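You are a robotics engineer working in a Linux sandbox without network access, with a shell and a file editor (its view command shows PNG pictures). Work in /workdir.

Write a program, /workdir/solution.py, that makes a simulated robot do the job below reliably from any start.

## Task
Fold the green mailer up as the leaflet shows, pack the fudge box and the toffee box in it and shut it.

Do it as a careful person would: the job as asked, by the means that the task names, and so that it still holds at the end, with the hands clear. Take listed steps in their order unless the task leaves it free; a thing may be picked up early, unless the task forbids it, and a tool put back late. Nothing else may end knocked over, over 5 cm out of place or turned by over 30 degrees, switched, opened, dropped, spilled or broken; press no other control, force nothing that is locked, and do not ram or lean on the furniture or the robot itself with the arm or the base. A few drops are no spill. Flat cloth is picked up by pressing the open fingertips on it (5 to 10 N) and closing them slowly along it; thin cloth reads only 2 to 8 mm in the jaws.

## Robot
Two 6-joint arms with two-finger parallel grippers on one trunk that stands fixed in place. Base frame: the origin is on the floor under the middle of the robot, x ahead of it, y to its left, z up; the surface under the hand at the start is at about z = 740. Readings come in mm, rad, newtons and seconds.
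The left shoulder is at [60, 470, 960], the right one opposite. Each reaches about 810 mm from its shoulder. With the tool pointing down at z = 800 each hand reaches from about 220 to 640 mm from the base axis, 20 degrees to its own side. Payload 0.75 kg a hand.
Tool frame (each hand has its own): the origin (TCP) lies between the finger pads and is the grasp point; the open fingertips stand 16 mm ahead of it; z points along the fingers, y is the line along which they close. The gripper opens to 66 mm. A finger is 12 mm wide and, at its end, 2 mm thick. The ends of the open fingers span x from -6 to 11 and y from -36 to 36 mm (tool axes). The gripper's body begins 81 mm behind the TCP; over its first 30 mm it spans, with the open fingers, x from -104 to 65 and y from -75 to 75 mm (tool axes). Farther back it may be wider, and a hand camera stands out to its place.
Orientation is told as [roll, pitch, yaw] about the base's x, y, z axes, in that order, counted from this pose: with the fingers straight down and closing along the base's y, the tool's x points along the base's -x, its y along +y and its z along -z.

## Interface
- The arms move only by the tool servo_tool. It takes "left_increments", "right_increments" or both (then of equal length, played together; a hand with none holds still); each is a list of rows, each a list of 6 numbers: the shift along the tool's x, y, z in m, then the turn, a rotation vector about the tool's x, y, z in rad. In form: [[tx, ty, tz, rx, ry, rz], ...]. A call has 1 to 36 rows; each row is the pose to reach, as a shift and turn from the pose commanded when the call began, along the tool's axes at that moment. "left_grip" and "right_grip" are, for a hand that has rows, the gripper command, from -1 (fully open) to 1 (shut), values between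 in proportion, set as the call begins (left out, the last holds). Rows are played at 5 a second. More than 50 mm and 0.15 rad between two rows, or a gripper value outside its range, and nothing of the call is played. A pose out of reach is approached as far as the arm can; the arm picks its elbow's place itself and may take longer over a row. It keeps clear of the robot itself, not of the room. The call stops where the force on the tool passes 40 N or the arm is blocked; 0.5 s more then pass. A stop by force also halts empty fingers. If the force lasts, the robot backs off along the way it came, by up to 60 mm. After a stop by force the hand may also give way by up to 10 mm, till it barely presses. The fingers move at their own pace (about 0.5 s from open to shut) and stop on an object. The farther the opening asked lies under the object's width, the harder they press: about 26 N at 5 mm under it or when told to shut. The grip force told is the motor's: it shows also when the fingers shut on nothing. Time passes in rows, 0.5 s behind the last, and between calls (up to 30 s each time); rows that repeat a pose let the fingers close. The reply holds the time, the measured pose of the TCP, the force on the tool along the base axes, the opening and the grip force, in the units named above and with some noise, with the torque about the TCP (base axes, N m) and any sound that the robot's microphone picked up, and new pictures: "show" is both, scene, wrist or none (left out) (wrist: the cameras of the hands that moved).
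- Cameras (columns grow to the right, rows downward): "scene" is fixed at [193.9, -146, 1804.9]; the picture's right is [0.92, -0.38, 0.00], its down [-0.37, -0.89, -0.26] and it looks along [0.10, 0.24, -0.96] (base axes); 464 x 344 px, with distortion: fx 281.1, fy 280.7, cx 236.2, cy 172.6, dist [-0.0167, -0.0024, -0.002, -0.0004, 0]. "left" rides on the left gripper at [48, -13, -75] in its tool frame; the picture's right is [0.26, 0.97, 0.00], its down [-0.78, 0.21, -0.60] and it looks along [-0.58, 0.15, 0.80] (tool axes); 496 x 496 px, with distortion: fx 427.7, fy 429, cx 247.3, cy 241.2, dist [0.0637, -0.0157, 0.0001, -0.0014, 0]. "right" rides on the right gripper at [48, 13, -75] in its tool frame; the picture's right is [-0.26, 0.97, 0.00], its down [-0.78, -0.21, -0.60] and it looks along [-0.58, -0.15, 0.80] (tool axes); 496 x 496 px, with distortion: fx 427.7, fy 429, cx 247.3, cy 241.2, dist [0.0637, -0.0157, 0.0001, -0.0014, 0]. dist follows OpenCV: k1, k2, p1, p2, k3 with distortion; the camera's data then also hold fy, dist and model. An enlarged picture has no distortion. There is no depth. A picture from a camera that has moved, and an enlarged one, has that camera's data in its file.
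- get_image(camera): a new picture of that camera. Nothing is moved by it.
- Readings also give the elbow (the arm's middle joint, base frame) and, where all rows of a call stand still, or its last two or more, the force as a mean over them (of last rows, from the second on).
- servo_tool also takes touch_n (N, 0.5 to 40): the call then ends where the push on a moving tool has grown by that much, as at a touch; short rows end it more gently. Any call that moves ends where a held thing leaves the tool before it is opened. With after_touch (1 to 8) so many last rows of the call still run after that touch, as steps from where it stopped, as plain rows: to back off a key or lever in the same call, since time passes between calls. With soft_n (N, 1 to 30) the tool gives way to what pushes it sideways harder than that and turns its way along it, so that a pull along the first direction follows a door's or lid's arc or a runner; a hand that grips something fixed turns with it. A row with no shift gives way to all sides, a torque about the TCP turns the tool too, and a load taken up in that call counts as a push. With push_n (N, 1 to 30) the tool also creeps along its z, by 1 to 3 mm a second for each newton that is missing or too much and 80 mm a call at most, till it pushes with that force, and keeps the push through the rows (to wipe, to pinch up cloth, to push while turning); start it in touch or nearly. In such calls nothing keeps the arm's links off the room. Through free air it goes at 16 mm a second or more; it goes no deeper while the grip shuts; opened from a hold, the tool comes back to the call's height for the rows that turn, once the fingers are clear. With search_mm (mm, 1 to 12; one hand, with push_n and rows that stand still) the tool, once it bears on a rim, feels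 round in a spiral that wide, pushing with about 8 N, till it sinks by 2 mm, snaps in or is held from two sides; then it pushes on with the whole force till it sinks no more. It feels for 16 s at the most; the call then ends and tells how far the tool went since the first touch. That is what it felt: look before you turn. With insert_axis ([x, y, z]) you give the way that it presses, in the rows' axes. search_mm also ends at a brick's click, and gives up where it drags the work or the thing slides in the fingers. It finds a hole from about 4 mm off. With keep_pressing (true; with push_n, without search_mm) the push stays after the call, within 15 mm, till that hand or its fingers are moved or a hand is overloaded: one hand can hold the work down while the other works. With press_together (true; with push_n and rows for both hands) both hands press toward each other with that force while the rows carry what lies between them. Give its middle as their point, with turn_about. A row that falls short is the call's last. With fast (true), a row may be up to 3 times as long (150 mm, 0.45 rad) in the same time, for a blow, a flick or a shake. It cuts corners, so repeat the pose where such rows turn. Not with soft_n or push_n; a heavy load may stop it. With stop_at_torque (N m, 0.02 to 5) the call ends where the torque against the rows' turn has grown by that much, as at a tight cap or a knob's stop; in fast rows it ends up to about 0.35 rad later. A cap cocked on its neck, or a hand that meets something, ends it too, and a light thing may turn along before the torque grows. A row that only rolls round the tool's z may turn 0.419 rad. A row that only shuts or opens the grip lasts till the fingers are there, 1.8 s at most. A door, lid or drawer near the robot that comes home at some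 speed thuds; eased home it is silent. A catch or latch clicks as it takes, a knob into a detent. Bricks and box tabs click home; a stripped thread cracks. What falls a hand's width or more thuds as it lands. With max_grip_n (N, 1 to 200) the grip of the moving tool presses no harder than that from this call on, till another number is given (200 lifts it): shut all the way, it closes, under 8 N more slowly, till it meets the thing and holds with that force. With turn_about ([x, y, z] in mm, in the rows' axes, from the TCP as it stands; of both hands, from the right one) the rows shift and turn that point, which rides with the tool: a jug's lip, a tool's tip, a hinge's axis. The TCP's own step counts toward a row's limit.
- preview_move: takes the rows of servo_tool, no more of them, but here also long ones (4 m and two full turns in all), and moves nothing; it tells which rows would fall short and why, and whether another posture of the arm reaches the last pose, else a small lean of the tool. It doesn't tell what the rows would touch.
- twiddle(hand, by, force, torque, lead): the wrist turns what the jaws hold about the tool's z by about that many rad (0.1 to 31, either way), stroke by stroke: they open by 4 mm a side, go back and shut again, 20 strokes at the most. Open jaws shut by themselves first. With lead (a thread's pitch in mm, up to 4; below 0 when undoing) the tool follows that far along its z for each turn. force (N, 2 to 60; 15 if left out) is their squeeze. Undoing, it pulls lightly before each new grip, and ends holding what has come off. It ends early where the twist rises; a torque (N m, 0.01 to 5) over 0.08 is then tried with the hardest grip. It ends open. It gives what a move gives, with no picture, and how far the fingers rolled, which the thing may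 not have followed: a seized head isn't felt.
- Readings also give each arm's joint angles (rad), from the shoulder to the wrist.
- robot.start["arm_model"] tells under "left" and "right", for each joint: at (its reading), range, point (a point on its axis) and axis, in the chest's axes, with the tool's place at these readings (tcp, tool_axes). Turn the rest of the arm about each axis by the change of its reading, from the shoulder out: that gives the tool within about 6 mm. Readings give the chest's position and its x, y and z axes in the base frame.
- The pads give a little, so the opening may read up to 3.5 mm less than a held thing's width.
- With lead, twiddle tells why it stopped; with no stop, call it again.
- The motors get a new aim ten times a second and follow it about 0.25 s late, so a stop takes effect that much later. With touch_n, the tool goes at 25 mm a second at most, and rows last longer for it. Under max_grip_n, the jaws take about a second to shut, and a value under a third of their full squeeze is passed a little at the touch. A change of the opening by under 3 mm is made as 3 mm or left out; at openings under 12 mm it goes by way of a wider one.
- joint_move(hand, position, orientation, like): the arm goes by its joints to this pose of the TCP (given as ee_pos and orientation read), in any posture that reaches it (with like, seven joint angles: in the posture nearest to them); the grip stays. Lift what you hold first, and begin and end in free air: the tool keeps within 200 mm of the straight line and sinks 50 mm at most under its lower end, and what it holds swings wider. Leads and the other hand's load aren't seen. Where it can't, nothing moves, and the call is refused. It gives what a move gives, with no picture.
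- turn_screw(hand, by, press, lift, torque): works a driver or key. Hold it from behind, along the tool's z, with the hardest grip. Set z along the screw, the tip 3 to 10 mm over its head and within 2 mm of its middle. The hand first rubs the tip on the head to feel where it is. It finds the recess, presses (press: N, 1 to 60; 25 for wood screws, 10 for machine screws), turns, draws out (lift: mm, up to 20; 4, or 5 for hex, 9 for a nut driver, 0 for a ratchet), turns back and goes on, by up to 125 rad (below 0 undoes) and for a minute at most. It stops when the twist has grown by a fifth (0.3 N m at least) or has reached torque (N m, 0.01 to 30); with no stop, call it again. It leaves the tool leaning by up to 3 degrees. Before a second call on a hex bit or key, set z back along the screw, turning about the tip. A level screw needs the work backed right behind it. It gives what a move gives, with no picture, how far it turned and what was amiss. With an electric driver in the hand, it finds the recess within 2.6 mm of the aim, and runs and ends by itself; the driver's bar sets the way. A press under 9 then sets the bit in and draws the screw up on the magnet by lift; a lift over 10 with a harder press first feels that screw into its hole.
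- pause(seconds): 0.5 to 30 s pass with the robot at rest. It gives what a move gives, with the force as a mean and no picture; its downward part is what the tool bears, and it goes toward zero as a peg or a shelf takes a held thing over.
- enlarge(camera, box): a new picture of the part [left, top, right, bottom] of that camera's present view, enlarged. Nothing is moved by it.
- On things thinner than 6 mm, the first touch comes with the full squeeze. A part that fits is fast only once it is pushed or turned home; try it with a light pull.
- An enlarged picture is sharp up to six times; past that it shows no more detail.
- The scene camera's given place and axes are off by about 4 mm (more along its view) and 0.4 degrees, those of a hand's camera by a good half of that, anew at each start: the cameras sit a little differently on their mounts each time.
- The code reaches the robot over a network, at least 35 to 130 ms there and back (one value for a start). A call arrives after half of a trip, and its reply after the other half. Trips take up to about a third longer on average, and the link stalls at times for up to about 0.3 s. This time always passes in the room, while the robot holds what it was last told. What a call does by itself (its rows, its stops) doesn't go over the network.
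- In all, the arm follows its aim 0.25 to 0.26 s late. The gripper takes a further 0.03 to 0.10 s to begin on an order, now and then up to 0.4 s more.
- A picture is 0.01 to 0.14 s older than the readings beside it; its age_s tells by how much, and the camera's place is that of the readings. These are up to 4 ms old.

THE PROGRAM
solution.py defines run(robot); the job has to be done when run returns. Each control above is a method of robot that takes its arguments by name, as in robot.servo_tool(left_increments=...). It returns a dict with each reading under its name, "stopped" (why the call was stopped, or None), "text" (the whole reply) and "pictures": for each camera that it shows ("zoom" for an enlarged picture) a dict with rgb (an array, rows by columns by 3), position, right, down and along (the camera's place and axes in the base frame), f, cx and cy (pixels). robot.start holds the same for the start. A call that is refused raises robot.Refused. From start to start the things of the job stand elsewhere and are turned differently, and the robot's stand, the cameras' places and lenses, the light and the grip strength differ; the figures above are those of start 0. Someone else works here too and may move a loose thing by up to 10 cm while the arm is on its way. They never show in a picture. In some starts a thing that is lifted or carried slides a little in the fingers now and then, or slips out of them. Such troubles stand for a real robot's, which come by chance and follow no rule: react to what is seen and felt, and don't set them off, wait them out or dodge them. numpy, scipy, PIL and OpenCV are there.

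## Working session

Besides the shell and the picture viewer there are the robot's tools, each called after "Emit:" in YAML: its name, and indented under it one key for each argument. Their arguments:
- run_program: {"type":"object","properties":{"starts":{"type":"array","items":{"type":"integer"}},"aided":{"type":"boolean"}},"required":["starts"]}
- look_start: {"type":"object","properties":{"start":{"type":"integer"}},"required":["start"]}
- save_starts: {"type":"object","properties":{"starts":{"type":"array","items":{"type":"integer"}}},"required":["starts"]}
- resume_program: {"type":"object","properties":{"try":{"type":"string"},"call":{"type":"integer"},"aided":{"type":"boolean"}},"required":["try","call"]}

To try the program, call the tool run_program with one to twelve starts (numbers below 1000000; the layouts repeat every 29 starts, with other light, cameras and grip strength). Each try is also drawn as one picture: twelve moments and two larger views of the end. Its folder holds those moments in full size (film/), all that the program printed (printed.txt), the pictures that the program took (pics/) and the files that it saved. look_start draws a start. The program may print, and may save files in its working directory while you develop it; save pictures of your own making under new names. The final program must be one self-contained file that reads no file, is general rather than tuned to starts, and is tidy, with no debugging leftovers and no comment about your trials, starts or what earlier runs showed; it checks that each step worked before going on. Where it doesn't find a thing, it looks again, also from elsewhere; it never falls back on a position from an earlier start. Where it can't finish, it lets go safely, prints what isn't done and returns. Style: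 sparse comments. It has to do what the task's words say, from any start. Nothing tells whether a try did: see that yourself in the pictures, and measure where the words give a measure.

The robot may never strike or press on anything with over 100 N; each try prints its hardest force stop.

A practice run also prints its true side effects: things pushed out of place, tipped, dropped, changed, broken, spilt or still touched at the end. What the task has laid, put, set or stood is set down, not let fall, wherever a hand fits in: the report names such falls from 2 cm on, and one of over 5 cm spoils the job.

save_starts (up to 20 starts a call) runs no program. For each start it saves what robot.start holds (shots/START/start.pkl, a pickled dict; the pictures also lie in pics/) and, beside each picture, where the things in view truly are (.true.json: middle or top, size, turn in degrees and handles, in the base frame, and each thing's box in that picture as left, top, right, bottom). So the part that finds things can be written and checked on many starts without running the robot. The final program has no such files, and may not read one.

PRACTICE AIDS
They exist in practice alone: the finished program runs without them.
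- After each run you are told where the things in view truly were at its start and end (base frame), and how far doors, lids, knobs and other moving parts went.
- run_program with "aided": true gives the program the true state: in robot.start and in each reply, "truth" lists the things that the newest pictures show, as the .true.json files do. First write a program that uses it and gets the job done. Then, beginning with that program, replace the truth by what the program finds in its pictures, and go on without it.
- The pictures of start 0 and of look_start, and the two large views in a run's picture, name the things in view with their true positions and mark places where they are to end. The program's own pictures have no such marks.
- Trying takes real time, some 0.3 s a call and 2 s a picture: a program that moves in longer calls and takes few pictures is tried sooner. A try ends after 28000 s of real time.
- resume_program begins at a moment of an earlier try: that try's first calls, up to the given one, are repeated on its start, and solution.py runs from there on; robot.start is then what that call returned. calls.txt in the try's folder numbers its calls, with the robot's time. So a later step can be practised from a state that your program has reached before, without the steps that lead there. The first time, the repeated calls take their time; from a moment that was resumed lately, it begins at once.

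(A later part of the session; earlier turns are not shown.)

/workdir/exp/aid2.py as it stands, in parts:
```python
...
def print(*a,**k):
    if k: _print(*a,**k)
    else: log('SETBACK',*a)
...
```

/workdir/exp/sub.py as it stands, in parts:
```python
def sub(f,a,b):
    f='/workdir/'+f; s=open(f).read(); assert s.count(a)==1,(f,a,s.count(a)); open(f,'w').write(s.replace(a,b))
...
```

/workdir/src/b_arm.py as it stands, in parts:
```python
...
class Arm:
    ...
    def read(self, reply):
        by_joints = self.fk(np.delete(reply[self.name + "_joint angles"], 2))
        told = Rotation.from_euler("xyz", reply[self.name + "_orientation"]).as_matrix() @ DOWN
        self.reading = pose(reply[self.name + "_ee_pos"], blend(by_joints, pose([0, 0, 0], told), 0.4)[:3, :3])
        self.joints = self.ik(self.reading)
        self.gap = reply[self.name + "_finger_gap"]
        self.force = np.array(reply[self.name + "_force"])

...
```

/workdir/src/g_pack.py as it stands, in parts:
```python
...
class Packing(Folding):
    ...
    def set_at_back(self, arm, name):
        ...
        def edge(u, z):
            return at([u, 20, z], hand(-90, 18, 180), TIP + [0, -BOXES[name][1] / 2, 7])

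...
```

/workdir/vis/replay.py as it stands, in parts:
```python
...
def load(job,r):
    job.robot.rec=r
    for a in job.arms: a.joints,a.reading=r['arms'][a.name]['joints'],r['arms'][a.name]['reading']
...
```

```bash
cd /workdir && grep -B22 -A22 "SETBACK" runs/073_start24/log.txt | cut -c1-190; cat exp/aid0.py exp/aid2.py
```

```text
#383    (394,-3,-1.3) F88 B88 l- t- |e88,- s26,50,4 w5 |e90,90 s90,80,99 w-
#396 >> heard: click, click
#403    (395,-5,-1.5) F89 B89 l- t- |e90,90 s90,80,99 w- |e90,90 s90,80,99 w-
#403 MARK 13 the tuck flap t 744 Fmax [21.0, 21.0]
#415    (396,-5,-1.9) F89 B89 l- t78 |e90,- s90,-,99 w5 |e90,90 s90,80,99 w-
#415 MARK 14 the left wing t 790 Fmax [18.0, 15.0]
#421    (396,-4,-2.0) F89 B89 l-25 t78 |e-,- s-,80,- w5 |e90,90 s90,80,99 w0
#434    (396,-4,-1.8) F89 B89 l- t- |e90,90 s90,-,99 w93 |e90,90 s90,80,99 w-
#434 MARK 15 the right wing t 830 Fmax [17.0, 18.0]
#443    (396,-4,-1.8) F89 B89 l-25 t78 |e90,90 s90,80,99 w93 |e-,- s-,80,99 w-
#456    (396,-4,-2.1) F90 B90 l- t- |e90,90 s90,80,99 w- |e90,90 s90,-,99 w90
#456 MARK 16 packing the fudge box t 888 Fmax [20.0, 16.0]
#462    fudge l 110 0.99 [385.0, 449.0] 0 true [385.0, 450.0, 751.0] 0.0 0 [-28.1, 453.1]
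#466    fudge l 8 0.73 [387.0, 449.0] 0 true [385.0, 450.0, 751.0] 0.0 0 [-28.1, 453.1]
#473    (396,-4,-2.1) F- B- l- t- |e90,90 s90,80,99 w93 |e90,90 s90,80,99 w90
#482    (398,-4,-1.8) F90 B89 l-23 t78 |e90,90 s90,80,99 w93 |e-,- s-,80,- w90
#483    fudge l 80 0.70 [427.3, 12.0] 87 true [431.0, 13.0, 754.0] -92.0 0 [32.1, 18.1]
#484 MARK 17 packing the toffee box t 938 Fmax [16.0, 5.0]
#487    toffee r 110 0.94 [387.0, -445.0] 0 true [393.0, -444.0, 750.0] 0.0 0 [8.7, -439.9]
#491    toffee r 8 0.74 [387.0, -445.0] 0 true [393.0, -444.0, 750.0] 0.0 0 [8.7, -439.9]
#495 >> stopped in row 5 (right hand): the held thing left the tool; the commanded pose is now the measured one
#499    (398,-4,-1.9) F- B- l- t- |e90,90 s90,80,99 w93 |e90,90 s90,80,99 w90
#500 SETBACK Setback in packing the toffee box: the toffee box is not in the fingers
#500 AT [([-45.7, 254.3, 145.5], [3.0, -2.0, -1.0], 61.6), ([-40.4, -211.1, 96.2], [-0.0, -1.0, -6.0], 0.0)]
#503    (398,-4,-1.8) F90 B- l- t- |e90,- s90,80,99 w93 |e90,90 s90,80,99 w90
#517    (398,-4,-1.9) F- B- l-23 t- |e90,90 s90,80,99 w93 |e90,90 s90,80,99 w90
#519    toffee l 220 0.14 [377.3, 341.9] 90 true [392.0, -418.0, 750.0] 10.0 0 [7.1, -414.0]
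#520    toffee r 220 0.95 [386.9, -418.0] 10 true [392.0, -418.0, 750.0] 10.0 0 [7.1, -414.0]
#523    toffee r 110 0.94 [386.9, -418.0] 10 true [392.0, -418.0, 750.0] 10.0 0 [7.1, -414.0]
#526    toffee r 8 0.73 [386.9, -418.0] 10 true [392.0, -418.0, 750.0] 10.0 0 [7.1, -414.0]
#533    (398,-4,-1.8) F90 B89 l-23 t- |e90,- s90,80,99 w93 |e90,90 s90,80,99 w90
#542    (399,-3,-2.4) F89 B89 l-23 t- |e90,- s-,80,99 w- |e90,90 s90,80,99 w90
#543    toffee r 80 0.72 [374.3, -19.6] 88 true [379.0, -21.0, 753.0] 88.0 0 [-19.6, -18.9]
#544 MARK 18 shutting the lid t 1021 Fmax [10.0, 22.0]
#548    (399,-3,-2.4) F89 B89 l-23 t78 |e90,- s-,80,- w- |e90,90 s90,80,99 w90
#559    (399,-3,-2.4) F89 B91 l34 t78 |e-,- s-,80,99 w92 |e90,90 s90,83,96 w90
#566 >> stopped in row 2 (left hand): the held thing left the tool; the commanded pose is now the measured one
#567 >> stopped in row 2 (left hand): the held thing left the tool; the commanded pose is now the measured one
#583    (399,-3,-2.9) F89 B- l91 t89 |e90,90 s90,80,99 w92 |e90,- s90,83,96 w90
#583 MARK end t 1099 Fmax [18.0, 19.0]

import pickle, time
def f1(a): return np.round(np.asarray(a,float),1).tolist()
class Tap:
    def __init__(s,r): s._r=r; s.n=0; s.start=r.start; s.Refused=r.Refused; s.out=open('log.txt','w'); s.T={}; s.F=[0,0]; s.pics={}
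    def __getattr__(s,k):
        f=getattr(s._r,k)
        def g(**a):
            r=f(**a); s.n+=1
            x=[l for l in r['text'].split('\n') if not l.startswith(('t:','left_','right_','chest','left joints','right joints','stops so far'))]
            if any(x) and k not in('get_image','enlarge'): log(f'>>',' / '.join(x)[:160])
            if r.get('pictures'):
                s.pics.update(r['pictures'])
                t=r.get('truth') or []; t=t['things'] if isinstance(t,dict) else t
                for y in t: y['n']=s.n; s.T[y['name'].replace('green mailer','').strip()]=y
            if 'left_force' in r: s.F=[max(a,norm(r[h+'_force'])) for a,h in zip(getattr(s,'F',[0,0]),('left','right'))]
            if k in('servo_tool','pause') and JOB: trace(s,k,a,r)
            return r
        return g
JOB=None; WATCH=()
def trace(s,k,a,r):
    import sys; f=sys._getframe(2); w=[]
    while f and f.f_code.co_name not in('run_','run','attempt'):
        if f.f_code.co_name not in('play','recover','move','go','swing','travel','<lambda>','<listcomp>'): w.append(f'{f.f_code.co_name}:{f.f_lineno-f.f_code.co_firstlineno}')
        f=f.f_back
    I=inv(JOB.frame); x=[]
    for arm in JOB.arms:
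        if arm.name+'_increments' in a or arm in JOB.holding:
            arm.read(r); x.append(f"{arm.name[0]} {np.round(apply(I@arm.pose,TIP)).astype(int).tolist()} F{np.round(arm.force).astype(int).tolist()} g{arm.gap:.1f}".replace(', ',','))
    t=''
    if getattr(JOB,'at',-1) in WATCH and not {'reach','stand_aside','lift_off'}&{y.split(':')[0] for y in w}:
        n0=s.n
        for c in ['scene']+[h for h in('left','right') if h+'_increments' in a]: s.get_image(camera=c)
        t=fmt(*true_state({n:y for n,y in s.T.items() if y['n']>n0}))
    with open('trace.txt','a') as o: print(f'#{s.n}',getattr(JOB,'at',''),'<'.join(w[:2]),*x,t,file=o)
def log(*a): print(f'#{TAP.n}',*a,file=TAP.out,flush=True)
def tap(r):
    global TAP; TAP=Tap(r); return TAP
NAMES={'front':'front wall','back':'back wall','lid':'lid','tuck':'tuck flap'}
REF={'front wall':(-66.5,0),'back wall':(66.5,0)}
for s_,n_ in ((1,'left'),(-1,'right')):
    REF[n_+' outer wall']=(0,108.3*s_)
    for k_,v_ in (('front ear',)*2,('back ear',)*2,('outer','outer wall'),('top','wall top'),('inner','inner wall'),('wing','lid wing')): NAMES[n_+' '+k_]=n_+' '+v_
def true_state(T):
    A={k:T[v]['now'] for k,v in NAMES.items() if v in T}; m=T.get(''); M=None
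    if m: M=on_table(*m['centre'][:2],m['yaw']+90)
    P=np.array([REF[n] for n in REF if n in T]+([(0,0)] if m else [])); Q=np.array([T[n]['pivot'][:2] for n in REF if n in T]+([m['centre'][:2]] if m else []))
    if len(P)>=3:
        a,c=P-P.mean(0),Q-Q.mean(0); y=np.degrees(np.arctan2((a[:,0]*c[:,1]-a[:,1]*c[:,0]).sum(),(a*c).sum())); M=on_table(*(Q.mean(0)-rz(y)[:2,:2]@P.mean(0)),y)
    return M,A
def fmt(M,A):
    def a(n): return '%d'%round(A[n]) if n in A else '-'
    return (f'({M[0,3]:.0f},{M[1,3]:.0f},{yaw_of(M):.1f})' if M is not None else '()')+f" F{a('front')} B{a('back')} l{a('lid')} t{a('tuck')}"+''.join(f" |e{a(d+' front ear')},{a(d+' back ear')} s{a(d+' outer')},{a(d+' top')},{a(d+' inner')} w{a(d+' wing')}" for d in ('left','right'))
def peek(tag,arm,*names,pt=None):
    n0=TAP.n; TAP.get_image(camera=arm.name); M,A=true_state({n:y for n,y in TAP.T.items() if y['n']>n0})
    if any(crease(n,arm.name) not in A for n in names): TAP.get_image(camera='scene'); M,A=true_state({n:y for n,y in TAP.T.items() if y['n']>n0})
    log(tag,f1(apply(mirror(arm,inv(JOB.frame)@arm.pose),TIP if pt is None else pt)),np.round(arm.force).astype(int).tolist(),*[A.get(crease(n,arm.name)) for n in names])
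def begin(robot):
    global JOB
    JOB=job=Packing(tap(robot)); job.at=0
    if STATE: resume(job)
    return job
def pack_pic(p): return dict({k:v for k,v in p.items() if k!='rgb'},png=cv2.imencode('.png',p['rgb'])[1])
def record(b,kind,pics,n0,**k):
    T={n:x for n,x in TAP.T.items() if x['n']>n0}
    arms={a.name:dict(joints=a.joints,reading=a.reading,offsets=a.offsets,mount=a.mount,gains=a.gains,gap=a.gap,holding=a in getattr(b,'holding',{})) for a in b.arms}
    with open('looks.pkl','ab') as f: pickle.dump(dict(n=TAP.n,kind=kind,step=getattr(b,'step_name',''),frame=b.frame,angles=dict(b.angles),pics={c:pack_pic(p) for c,p in pics.items()},arms=arms,truth=T,**k),f)
    return T
def mark(b,tag=''):
    st={k:v for k,v in b.__dict__.items() if k not in('robot','reply','left','right','arms','holding','tabs_home','scene')}
    with open('states.pkl','ab') as f: pickle.dump(dict(n=TAP.n,st=st,arms=[a.__dict__ for a in b.arms],holding={a.name:T for a,T in b.holding.items()},tabs=list(b.tabs_home.values()),scene={k:v for k,v in b.scene.__dict__.items() if k in('focal','centre','size','place')}),f)
    log('MARK',tag,'t',round(b.reply['t']),'Fmax',np.round(getattr(TAP,'F',[0,0])).tolist()); TAP.F=[0,0]
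def resume(b):
    s=pickle.loads(STATE); b.__dict__.update(s['st']); TAP.n=s['n']
    for a,d in zip(b.arms,s['arms']): a.__dict__.update(d)
    b.scene=View.__new__(View); b.scene.__dict__.update(s['scene']); b.tabs_home=dict(zip(b.arms,s['tabs']))
    b.holding={getattr(b,n):T for n,T in s['holding'].items()}
STATE=None

_look,_spot,_adjust,_letgo,_print=Sight.look,Packing.spot_box,Sight.adjust,Hands.let_go,print
def short(n): return n.replace('left ','L').replace('right ','R')
def look_(self,expected={}):
    n0=TAP.n; prior=(self.frame,dict(self.angles)); TAP.pics={}; v=_look(self,expected)
    M,A=true_state(record(self,'look',TAP.pics,n0,expected=dict(expected),prior=prior,mount=self.scene_mount,gains=self.scene_gains,calibrated=self.calibrated))
    q=v.agreement(inv(v.place)@placed(self.frame,self.angles))/(len(v.edges)+1)
    if M is None: log('  ~',fmt(self.frame,self.angles),'q%.1f'%q); return v
    self.true=M; E=inv(getattr(self,'G',np.eye(4))@M)@self.frame; told=self.__dict__.setdefault('told',{})
    bad={n:self.angles[n]-A[n] for n in A if abs(self.angles[n]-A[n])>(3 if n in('back','lid','front') else 7) and abs(told.get(n,99)-self.angles[n]+A[n])>3}; told.update(bad)
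    log('  ',fmt(M,A),*(['E',f1([*E[:2,3],yaw_of(E)])] if norm(E[:2,3])>2 or abs(yaw_of(E))>.8 else []),*[f'!{short(n)}={self.angles[n]:.0f}' for n in bad],*(['q%.1f'%q] if q<.35 else []))
    return v
def spot_(self,name,arm,centre,reach,least):
    n0=TAP.n; TAP.pics={}; global find_label; f=find_label; got=[]
    def g(*a): got.append(f(*a)); return got[-1]
    find_label=g
    try: ok=_spot(self,name,arm,centre,reach,least)
    finally: find_label=f
    x=record(self,'box',TAP.pics,n0,box=name,centre=centre,reach=reach).get(name+' box'); s,T=got[0]
    log('  ',name,arm.name[0],reach,'%.2f'%s,f1(T[:2,3]),round(yaw_of(T)),*(['true',x['centre'],x['yaw'],x.get('tilt'),f1(apply(inv(self.true),x['centre'])[:2])] if x else []))
    return ok
def adjust_(self,*a):
    _adjust(self,*a)
    if hasattr(self,'true'): self.G=self.frame@inv(self.true)
    log('cal',*[f1(np.degrees(a.offsets)) for a in self.arms],f1(self.frame[:2,3]-getattr(self,'true',self.frame)[:2,3]))
def letgo_(self):
    log('AT',[(f1(apply(inv(self.frame)@a.pose,TIP)),np.round(a.force).tolist(),a.gap) for a in self.arms])
    for c in('scene','left','right'): TAP.get_image(camera=c)
    log('  ',fmt(*true_state({n:y for n,y in TAP.T.items() if y['n']>TAP.n-3}))); _letgo(self)
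def print(*a,**k):
    if k: _print(*a,**k)
    else: log('SETBACK',*a)
Sight.look,Packing.spot_box,Sight.adjust,Hands.let_go=look_,spot_,adjust_,letgo_
def run(robot):
    try: run_(robot)
    except Exception:
        import traceback; log('CRASH',traceback.format_exc()); _print('crash')
def run_(robot):
    global JOB
    JOB=job=Job(tap(robot)); job.at=0
    if STATE: resume(job)
    steps=job.steps()
    for i in range(job.at,min(len(steps),LAST+1)):
        job.at=i; job.step_name=steps[i][0]; mark(job,f'{i} {steps[i][0]}')
        if not job.attempt(*steps[i]): _print('gave up at',steps[i][0]); return
    job.at=i+1; mark(job,'end'); _print('done')
LAST=99

_lose=Arm.lose_track
def lose_(self): log('LOST',self.name,round(self.lag(),1)); _lose(self)
Arm.lose_track=lose_
```

View /workdir/runs/073_start24/film.png

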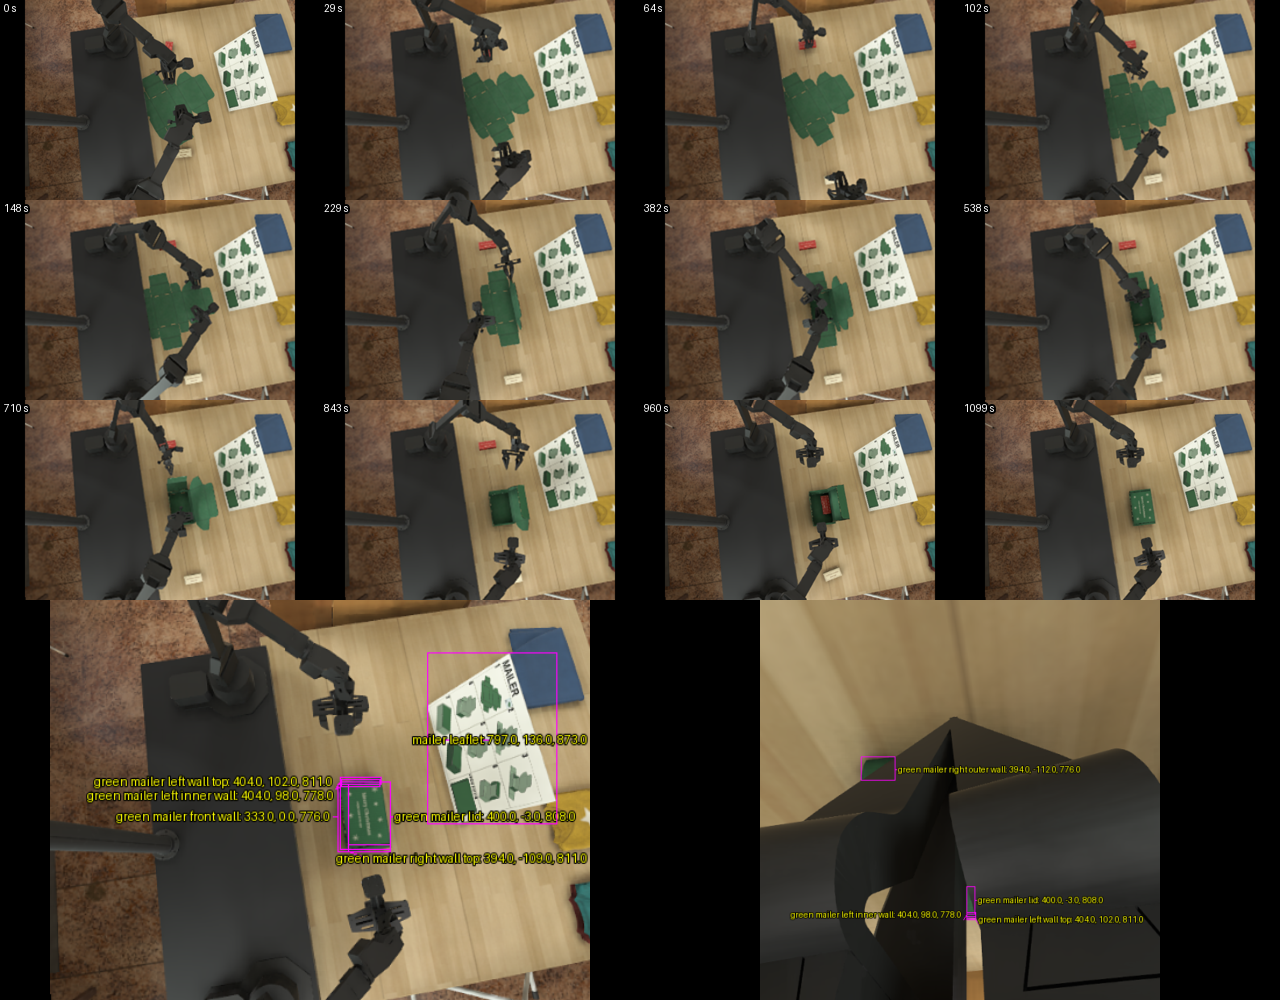

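```bash
cd /workdir && cat runs/073_start24/printed.txt | cut -c1-300 | head -30; ls runs/073_start24/film; tail -5 runs/073_start24/calls.txt | cut -c1-200
```

```text
done
00_0s.png
01_29s.png
02_64s.png
03_102s.png
04_148s.png
05_229s.png
06_382s.png
07_538s.png
08_710s.png
09_843s.png
10_960s.png
11_1099s.png
579 1095.7 s servo_tool
580 1099.2 s pause
581 1099.3 s enlarge
582 1099.4 s get_image
583 1099.5 s get_image
```

```bash
cd /workdir
python3 - <<'E'
import pickle,glob
for d in sorted(glob.glob('runs/07[23]_start*')):
    f=open(d+'/states.pkl','rb'); s=None
    try:
        while 1: s=pickle.load(f)
    except EOFError: pass
    a=s['st']['angles']; print(d[5:],s['st']['at'],{k:round(a[k]) for k in('lid','tuck','back','front','left outer','right outer','left wing','right wing')})
E
cat exp/dry.py | head -70
```

```text
072_start0 19 {'lid': 91, 'tuck': 90, 'back': 91, 'front': 89, 'left outer': 90, 'right outer': 91, 'left wing': 91, 'right wing': 89}
072_start1 13 {'lid': -27, 'tuck': 0, 'back': 89, 'front': 90, 'left outer': 91, 'right outer': 90, 'left wing': 6, 'right wing': 0}
072_start10 19 {'lid': 92, 'tuck': 90, 'back': 91, 'front': 90, 'left outer': 89, 'right outer': 91, 'left wing': 93, 'right wing': 94}
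072_start11 19 {'lid': 93, 'tuck': 91, 'back': 91, 'front': 89, 'left outer': 90, 'right outer': 89, 'left wing': 94, 'right wing': 93}
072_start15 19 {'lid': 92, 'tuck': 90, 'back': 91, 'front': 90, 'left outer': 90, 'right outer': 90, 'left wing': 94, 'right wing': 92}
072_start18 19 {'lid': 96, 'tuck': 90, 'back': 91, 'front': 89, 'left outer': 90, 'right outer': 90, 'left wing': 91, 'right wing': 93}
072_start2 19 {'lid': 92, 'tuck': 90, 'back': 91, 'front': 89, 'left outer': 90, 'right outer': 90, 'left wing': 93, 'right wing': 94}
072_start4 19 {'lid': 92, 'tuck': 92, 'back': 91, 'front': 90, 'left outer': 90, 'right outer': 90, 'left wing': 92, 'right wing': 91}
072_start6 19 {'lid': 92, 'tuck': 90, 'back': 91, 'front': 90, 'left outer': 89, 'right outer': 89, 'left wing': 91, 'right wing': 93}
072_start7 19 {'lid': 92, 'tuck': 92, 'back': 90, 'front': 90, 'left outer': 90, 'right outer': 89, 'left wing': 93, 'right wing': 92}
072_start8 10 {'lid': 0, 'tuck': 0, 'back': 89, 'front': 86, 'left outer': 0, 'right outer': 0, 'left wing': 0, 'right wing': 0}
072_start9 19 {'lid': 93, 'tuck': 89, 'back': 91, 'front': 90, 'left outer': 90, 'right outer': 90, 'left wing': 94, 'right wing': 94}
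073_start12 19 {'lid': 91, 'tuck': 90, 'back': 91, 'front': 90, 'left outer': 89, 'right outer': 89, 'left wing': 93, 'right wing': 94}
073_start13 19 {'lid': 93, 'tuck': 90, 'back': 91, 'front': 89, 'left outer': 90, 'right outer': 91, 'left wing': 90, 'right wing': 93}
073_start14 19 {'lid': 91, 'tuck': 92, 'back': 91, 'front': 90, 'left outer': 89, 'right outer': 89, 'left wing': 91, 'right wing': 94}
073_start17 19 {'lid': 92, 'tuck': 90, 'back': 91, 'front': 89, 'left outer': 89, 'right outer': 90, 'left wing': 94, 'right wing': 93}
073_start19 19 {'lid': 90, 'tuck': 90, 'back': 91, 'front': 90, 'left outer': 89, 'right outer': 91, 'left wing': 93, 'right wing': 94}
073_start20 19 {'lid': 93, 'tuck': 90, 'back': 91, 'front': 89, 'left outer': 89, 'right outer': 89, 'left wing': 92, 'right wing': 93}
073_start21 19 {'lid': 95, 'tuck': 88, 'back': 91, 'front': 90, 'left outer': 90, 'right outer': 90, 'left wing': 93, 'right wing': 93}
073_start22 19 {'lid': 91, 'tuck': 90, 'back': 91, 'front': 90, 'left outer': 89, 'right outer': 89, 'left wing': 93, 'right wing': 96}
073_start23 19 {'lid': 92, 'tuck': 90, 'back': 91, 'front': 89, 'left outer': 91, 'right outer': 90, 'left wing': 93, 'right wing': 92}
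073_start24 19 {'lid': 92, 'tuck': 92, 'back': 91, 'front': 90, 'left outer': 89, 'right outer': 91, 'left wing': 92, 'right wing': 90}
073_start25 19 {'lid': 94, 'tuck': 90, 'back': 91, 'front': 89, 'left outer': 90, 'right outer': 90, 'left wing': 93, 'right wing': 94}
073_start26 19 {'lid': 91, 'tuck': 90, 'back': 91, 'front': 89, 'left outer': 91, 'right outer': 90, 'left wing': 92, 'right wing': 94}
import sys,glob,pickle,inspect,functools,json
for f in sorted(glob.glob('/workdir/src/[abc]_*.py')): exec(open(f).read())
from scipy.spatial import cKDTree
SW=BOXES; exec(open('/workdir/exp/chk.py').read()); BOXES=SW
hand_points=functools.lru_cache(None)(hand_points)
START=int(sys.argv[1]); lo,hi=int(sys.argv[2]),int(sys.argv[3])
TT={}
for c in('scene','left','right'): TT.update({t['name']:t for t in json.load(open(f'/workdir/shots/{START}/pics/000_{c}.true.json'))['things']})
class Sight(Motion):
    def __init__(s,r):
        super().__init__(r); s.holding={}; s.angles={n:0. for n in PANELS if n!='base'}; m=TT['green mailer']; s.frame=on_table(*m['centre'][:2],m['yaw']+90)
        s.box={n:on_table(*TT[n+' box']['centre'][:2],TT[n+' box']['yaw']) for n in BOXES}
    def look(s,e={}): s.angles.update(e)
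for f in sorted(glob.glob('/workdir/src/[efgh]_*.py')): exec(compile(open(f).read(),f,'exec'))
def _spot(s,n,arm,centre,reach,least):
    if reach==80: s.box[n]=s.frame
    if reach==220 and ALL: return False
    s.boxes[n]=s.box[n]; return True
ALL=False; Packing.spot_box=_spot; Hands.calibrate=lambda s:None
Folding.take_up=lambda s,a,f,l:s.lift_edge(a,f,0,12) if sum(s.angle(a,n) for n in f.creases)<l else 0
_ls=Folding.lock_side
def _l2(s,a): _ls(s,a); s.clicks=2
Folding.lock_side=_l2
Arm.lead=lambda s,q:np.zeros(6); Arm.bearing=lambda s,T,F:T; Packing.still_held=lambda *a:None
_park=Packing.set_aside
def park(s,a,n): _park(s,a,n); s.box[n]=s.boxes[n]
Packing.set_aside=park
def clear2(arm,T,gap,M,ang,other):
    out={}; Fr=unfold(ang)
    for part,P in hand_points(arm.side,round(gap)).items():
        W=apply(T,P); out[part,'table']=W[:,2].min()-TABLE
        out[part,'plate']=np.hypot(np.maximum(W[:,0]-182,0),np.maximum(W[:,2]-832,0)).min()
        low=W[W[:,2]<TABLE+30]
        if len(low) and 2<job.at<16: R.low=max(R.low,np.abs(low[:,1]).max())
        for n in PANELS:
            Q=apply(inv(M@Fr[n]),W); i=np.clip(np.round(Q[:,:2]+[400,450]).astype(int),0,899)
            out[part,n]=np.hypot(_SD[n][i[:,0],i[:,1]],np.maximum(np.abs(Q[:,2]-CARD/2)-CARD/2,0)).min()
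        out[part,'hand']=other.query(W,distance_upper_bound=30)[0].min()
    return out
class Dry2(Dry):
    low=0
    def servo_tool(s,**k):
        s.n+=1; base=list(s.cur); N=len(k.get('left_increments') or k['right_increments']); s.t+=N/5+.5; worst={}; notes=set()
        st=[f for f in inspect.stack(0)]; transit=any(f.function in('travel',) for f in st); where=[f'{f.function}:{f.lineno}' for f in st if f.filename[-9:] in('f_fold.py','g_pack.py') or 'h_run' in f.filename][0]
        for j in range(N):
            old=list(s.cur)
            for i,a in enumerate(s.arms):
                if a.name+'_increments' in k:
                    r=np.array(k[a.name+'_increments'][j]); s.cur[i]=base[i]@pose(r[:3]*1000,rot(r[3:])); s.gap[i]=max(1.8,33*(1-k[a.name+'_grip']))
            s.poses.append((list(s.cur),list(s.gap),job.frame,dict(job.angles)))
            if not lo<=job.at<=hi: continue
            for i,a in enumerate(s.arms):
                if a.name+'_increments' not in k: continue
                q=a.ik(s.cur[i]); o=s.arms[1-i]
                if norm(a.fk(q)[:3,3]-s.cur[i][:3,3])>.5 or q[2]<.4: notes.add(f'{a.name[0]} REACH')
                for jj,(l,h) in enumerate([(-3,3),(-1.8,1.22),(0,3.05),(-3,3),(.15,2.17),(-3.05,3.05)]):
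                    if not l<q[jj]<h: notes.add(f'{a.name[0]} LIMIT q{jj}')
                if np.abs(q-a.ik(old[i])).max()>.45: notes.add(f'{a.name[0]} JUMP')
                tree=cKDTree(apply(s.cur[1-i],np.vstack(list(hand_points(o.side,round(s.gap[1-i])).values()))))
                for key,d in clear2(a,s.cur[i],s.gap[i],job.frame,job.angles,tree).items():
                    key=(a.name[0],)+key; worst[key]=min(worst.get(key,99),d)
        x=[f'{h}.{p}~{n.replace("left ","L").replace("right ","R")}:{d:.0f}' for (h,p,n),d in worst.items() if d<10 and(p!='finger' or n in('hand','plate') or transit and d<6)]
        if x or notes: print(where,'T' if transit else '',len(s.poses),*sorted(notes),*x[:7])
        return s.reply()
    def pause(s,seconds): s.t+=seconds; return s.reply()
DRY=R=Dry2(pickle.load(open(f'/workdir/shots/{START}/start.pkl','rb'))); job=Job(R)
for i,(name,step,_) in enumerate(job.steps()[:hi+1]):
    job.at=i
    if i>=lo: print('==',i,name,round(R.t),round(R.low))
    step()
```

```bash
cd /workdir && export OMP_NUM_THREADS=1 OPENBLAS_NUM_THREADS=1 && cat > /tmp/ed1.py <<'E'
exec(open('/workdir/exp/sub.py').read())
import inspect; print(inspect.signature(sub), inspect.signature(between))
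E
python3 /tmp/ed1.py; cat exp/sub.py; awk 'length>120{print FILENAME": "FNR": "length}' src/*.py; python3 exp/dry.py 3 16 17 | cut -c1-220; sed -i 's/at(\[u, 20, z\]/at([u, 13, z]/' src/g_pack.py;  python3 exp/dry.py 3 16 17 | cut -c1-220; sed -i 's/at(\[u, 13, z\]/at([u, 20, z]/' src/g_pack.py
```

```text
(f, a, b) (f, a, b, new)
def sub(f,a,b):
    f='/workdir/'+f; s=open(f).read(); assert s.count(a)==1,(f,a,s.count(a)); open(f,'w').write(s.replace(a,b))
def between(f,a,b,new):
    f='/workdir/'+f; s=open(f).read(); i=s.index(a); j=s.index(b,i+1) if b else len(s); open(f,'w').write(s[:i]+new+s[j:])
src/b_arm.py: 176: 121
src/d_see.py: 312: 121
== 16 packing the fudge box 780 0
== 17 packing the toffee box 820 0
848.7999999999994 348
== 16 packing the fudge box 780 0
== 17 packing the toffee box 820 0
849.1999999999994 348
```

```bash
cd /workdir && export OMP_NUM_THREADS=1 OPENBLAS_NUM_THREADS=1 && for v in 10 5 0; do sed -i "s/at(\[u, 20, z\]/at([u, $v, z]/" src/g_pack.py; echo v=$v;  python3 exp/dry.py 3 16 17 | cut -c1-220; sed -i "s/at(\[u, $v, z\]/at([u, 20, z]/" src/g_pack.py; done; diff src/g_pack.py old/src_073/g_pack.py; cat exp/chk.py | head -40
```

```text
v=10
== 16 packing the fudge box 780 0
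== 17 packing the toffee box 820 0
pack:110 T 2788 r.rail~tuck:9
849.5999999999995 348
v=5
== 16 packing the fudge box 780 0
== 17 packing the toffee box 820 0
pack:110 T 2789 r.rail~tuck:9
849.7999999999994 348
v=0
== 16 packing the fudge box 780 0
== 17 packing the toffee box 821 0
pack:110 T 2791 r.rail~tuck:6
850.1999999999995 348
BOXES=[(on_table(380,480,0),np.array([60,26,22])),(on_table(325,-384,-127),np.array([52.5,24,20]))]
def _box(x,y,z,d=9):
    g=[np.linspace(a,b,max(2,int(abs(b-a)/d)+2)) for a,b in (x,y,z)]
    P=np.stack(np.meshgrid(*g,indexing='ij'),-1); m=np.zeros(P.shape[:3],bool)
    m[[0,-1]]=m[:,[0,-1]]=m[:,:,[0,-1]]=True
    return P[m]
_BODY={'rail':_box((-22,22),(-76,76),(-110,-78)),'big':_box((-115,-60),(-26,26),(-145,-90)),'body':_box((-60,36),(-35,35),(-200,-110),14)}
def hand_points(side,gap):
    F=[]
    for z in np.r_[16:-20:-2.5,-20:-79:-5]:
        t=min(1,(16-z)/68)
        for s in (1,-1):
            for x in np.linspace(-4-24*t,7+21*t,3+int(5*t)):
                for y in (0,.5,1): F.append([x,s*(gap/2+y*(2+25*t)),z])
    return dict(_BODY,finger=np.array(F),cam=_box((36,60),(-13*side-18,-13*side+18),(-87,-63),6))
def _sdf(o):
    m=np.zeros((900,900),np.uint8); cv2.fillPoly(m,[np.round((np.array(o)+[400,450])[:,::-1]*16).astype(np.int32)],1,shift=4)
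    return cv2.distanceTransform(1-m,cv2.DIST_L2,5)
_SD={n:_sdf(p[3]) for n,p in PANELS.items()}
def clear(arm,T,gap,M,ang,other=None):
    out={}; Fr=unfold(ang)
    for part,P in hand_points(arm.side,gap).items():
        W=apply(T,P); out[part,'table']=W[:,2].min()-TABLE
        out[part,'plate']=np.hypot(np.maximum(W[:,0]-182,0),np.maximum(W[:,2]-832,0)).min()
        for k,(B,h) in enumerate(BOXES): out[part,'box%d'%k]=norm(np.maximum(np.abs(apply(inv(B),W))-h,0),axis=1).min()
        for n in PANELS:
            Q=apply(inv(M@Fr[n]),W); i=np.clip(np.round(Q[:,:2]+[400,450]).astype(int),0,899)
            out[part,n]=np.hypot(_SD[n][i[:,0],i[:,1]],np.maximum(np.abs(Q[:,2]-CARD/2)-CARD/2,0)).min()
        if other is not None: out[part,'hand']=other.query(W)[0].min()
    return out
class Dry:
    class Refused(Exception): pass
    def __init__(s,start):
        s.start=dict(start); s.arms=[Arm(h,start) for h in ('left','right')]; s.t=0; s.M=on_table(290,0,0); s.ang={}; s.gap=[66,66]; s.n=0; s.near=12; s.follow=None
        s.cur=[a.reading for a in s.arms]; s.poses=[]
    def reply(s):
        r=dict(stopped=None,text='',t=round(s.t,1),pictures={},truth=[])
        for a,T,g in zip(s.arms,s.cur,s.gap):
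            r[a.name+'_ee_pos']=T[:3,3]; r[a.name+'_orientation']=Rotation.from_matrix(T[:3,:3]@DOWN.T).as_euler('xyz')
            r[a.name+'_joint angles']=np.insert(a.ik(T),2,0); r[a.name+'_finger_gap']=g; r[a.name+'_force']=[0,0,0]; r[a.name+'_gripper_force']=0
```

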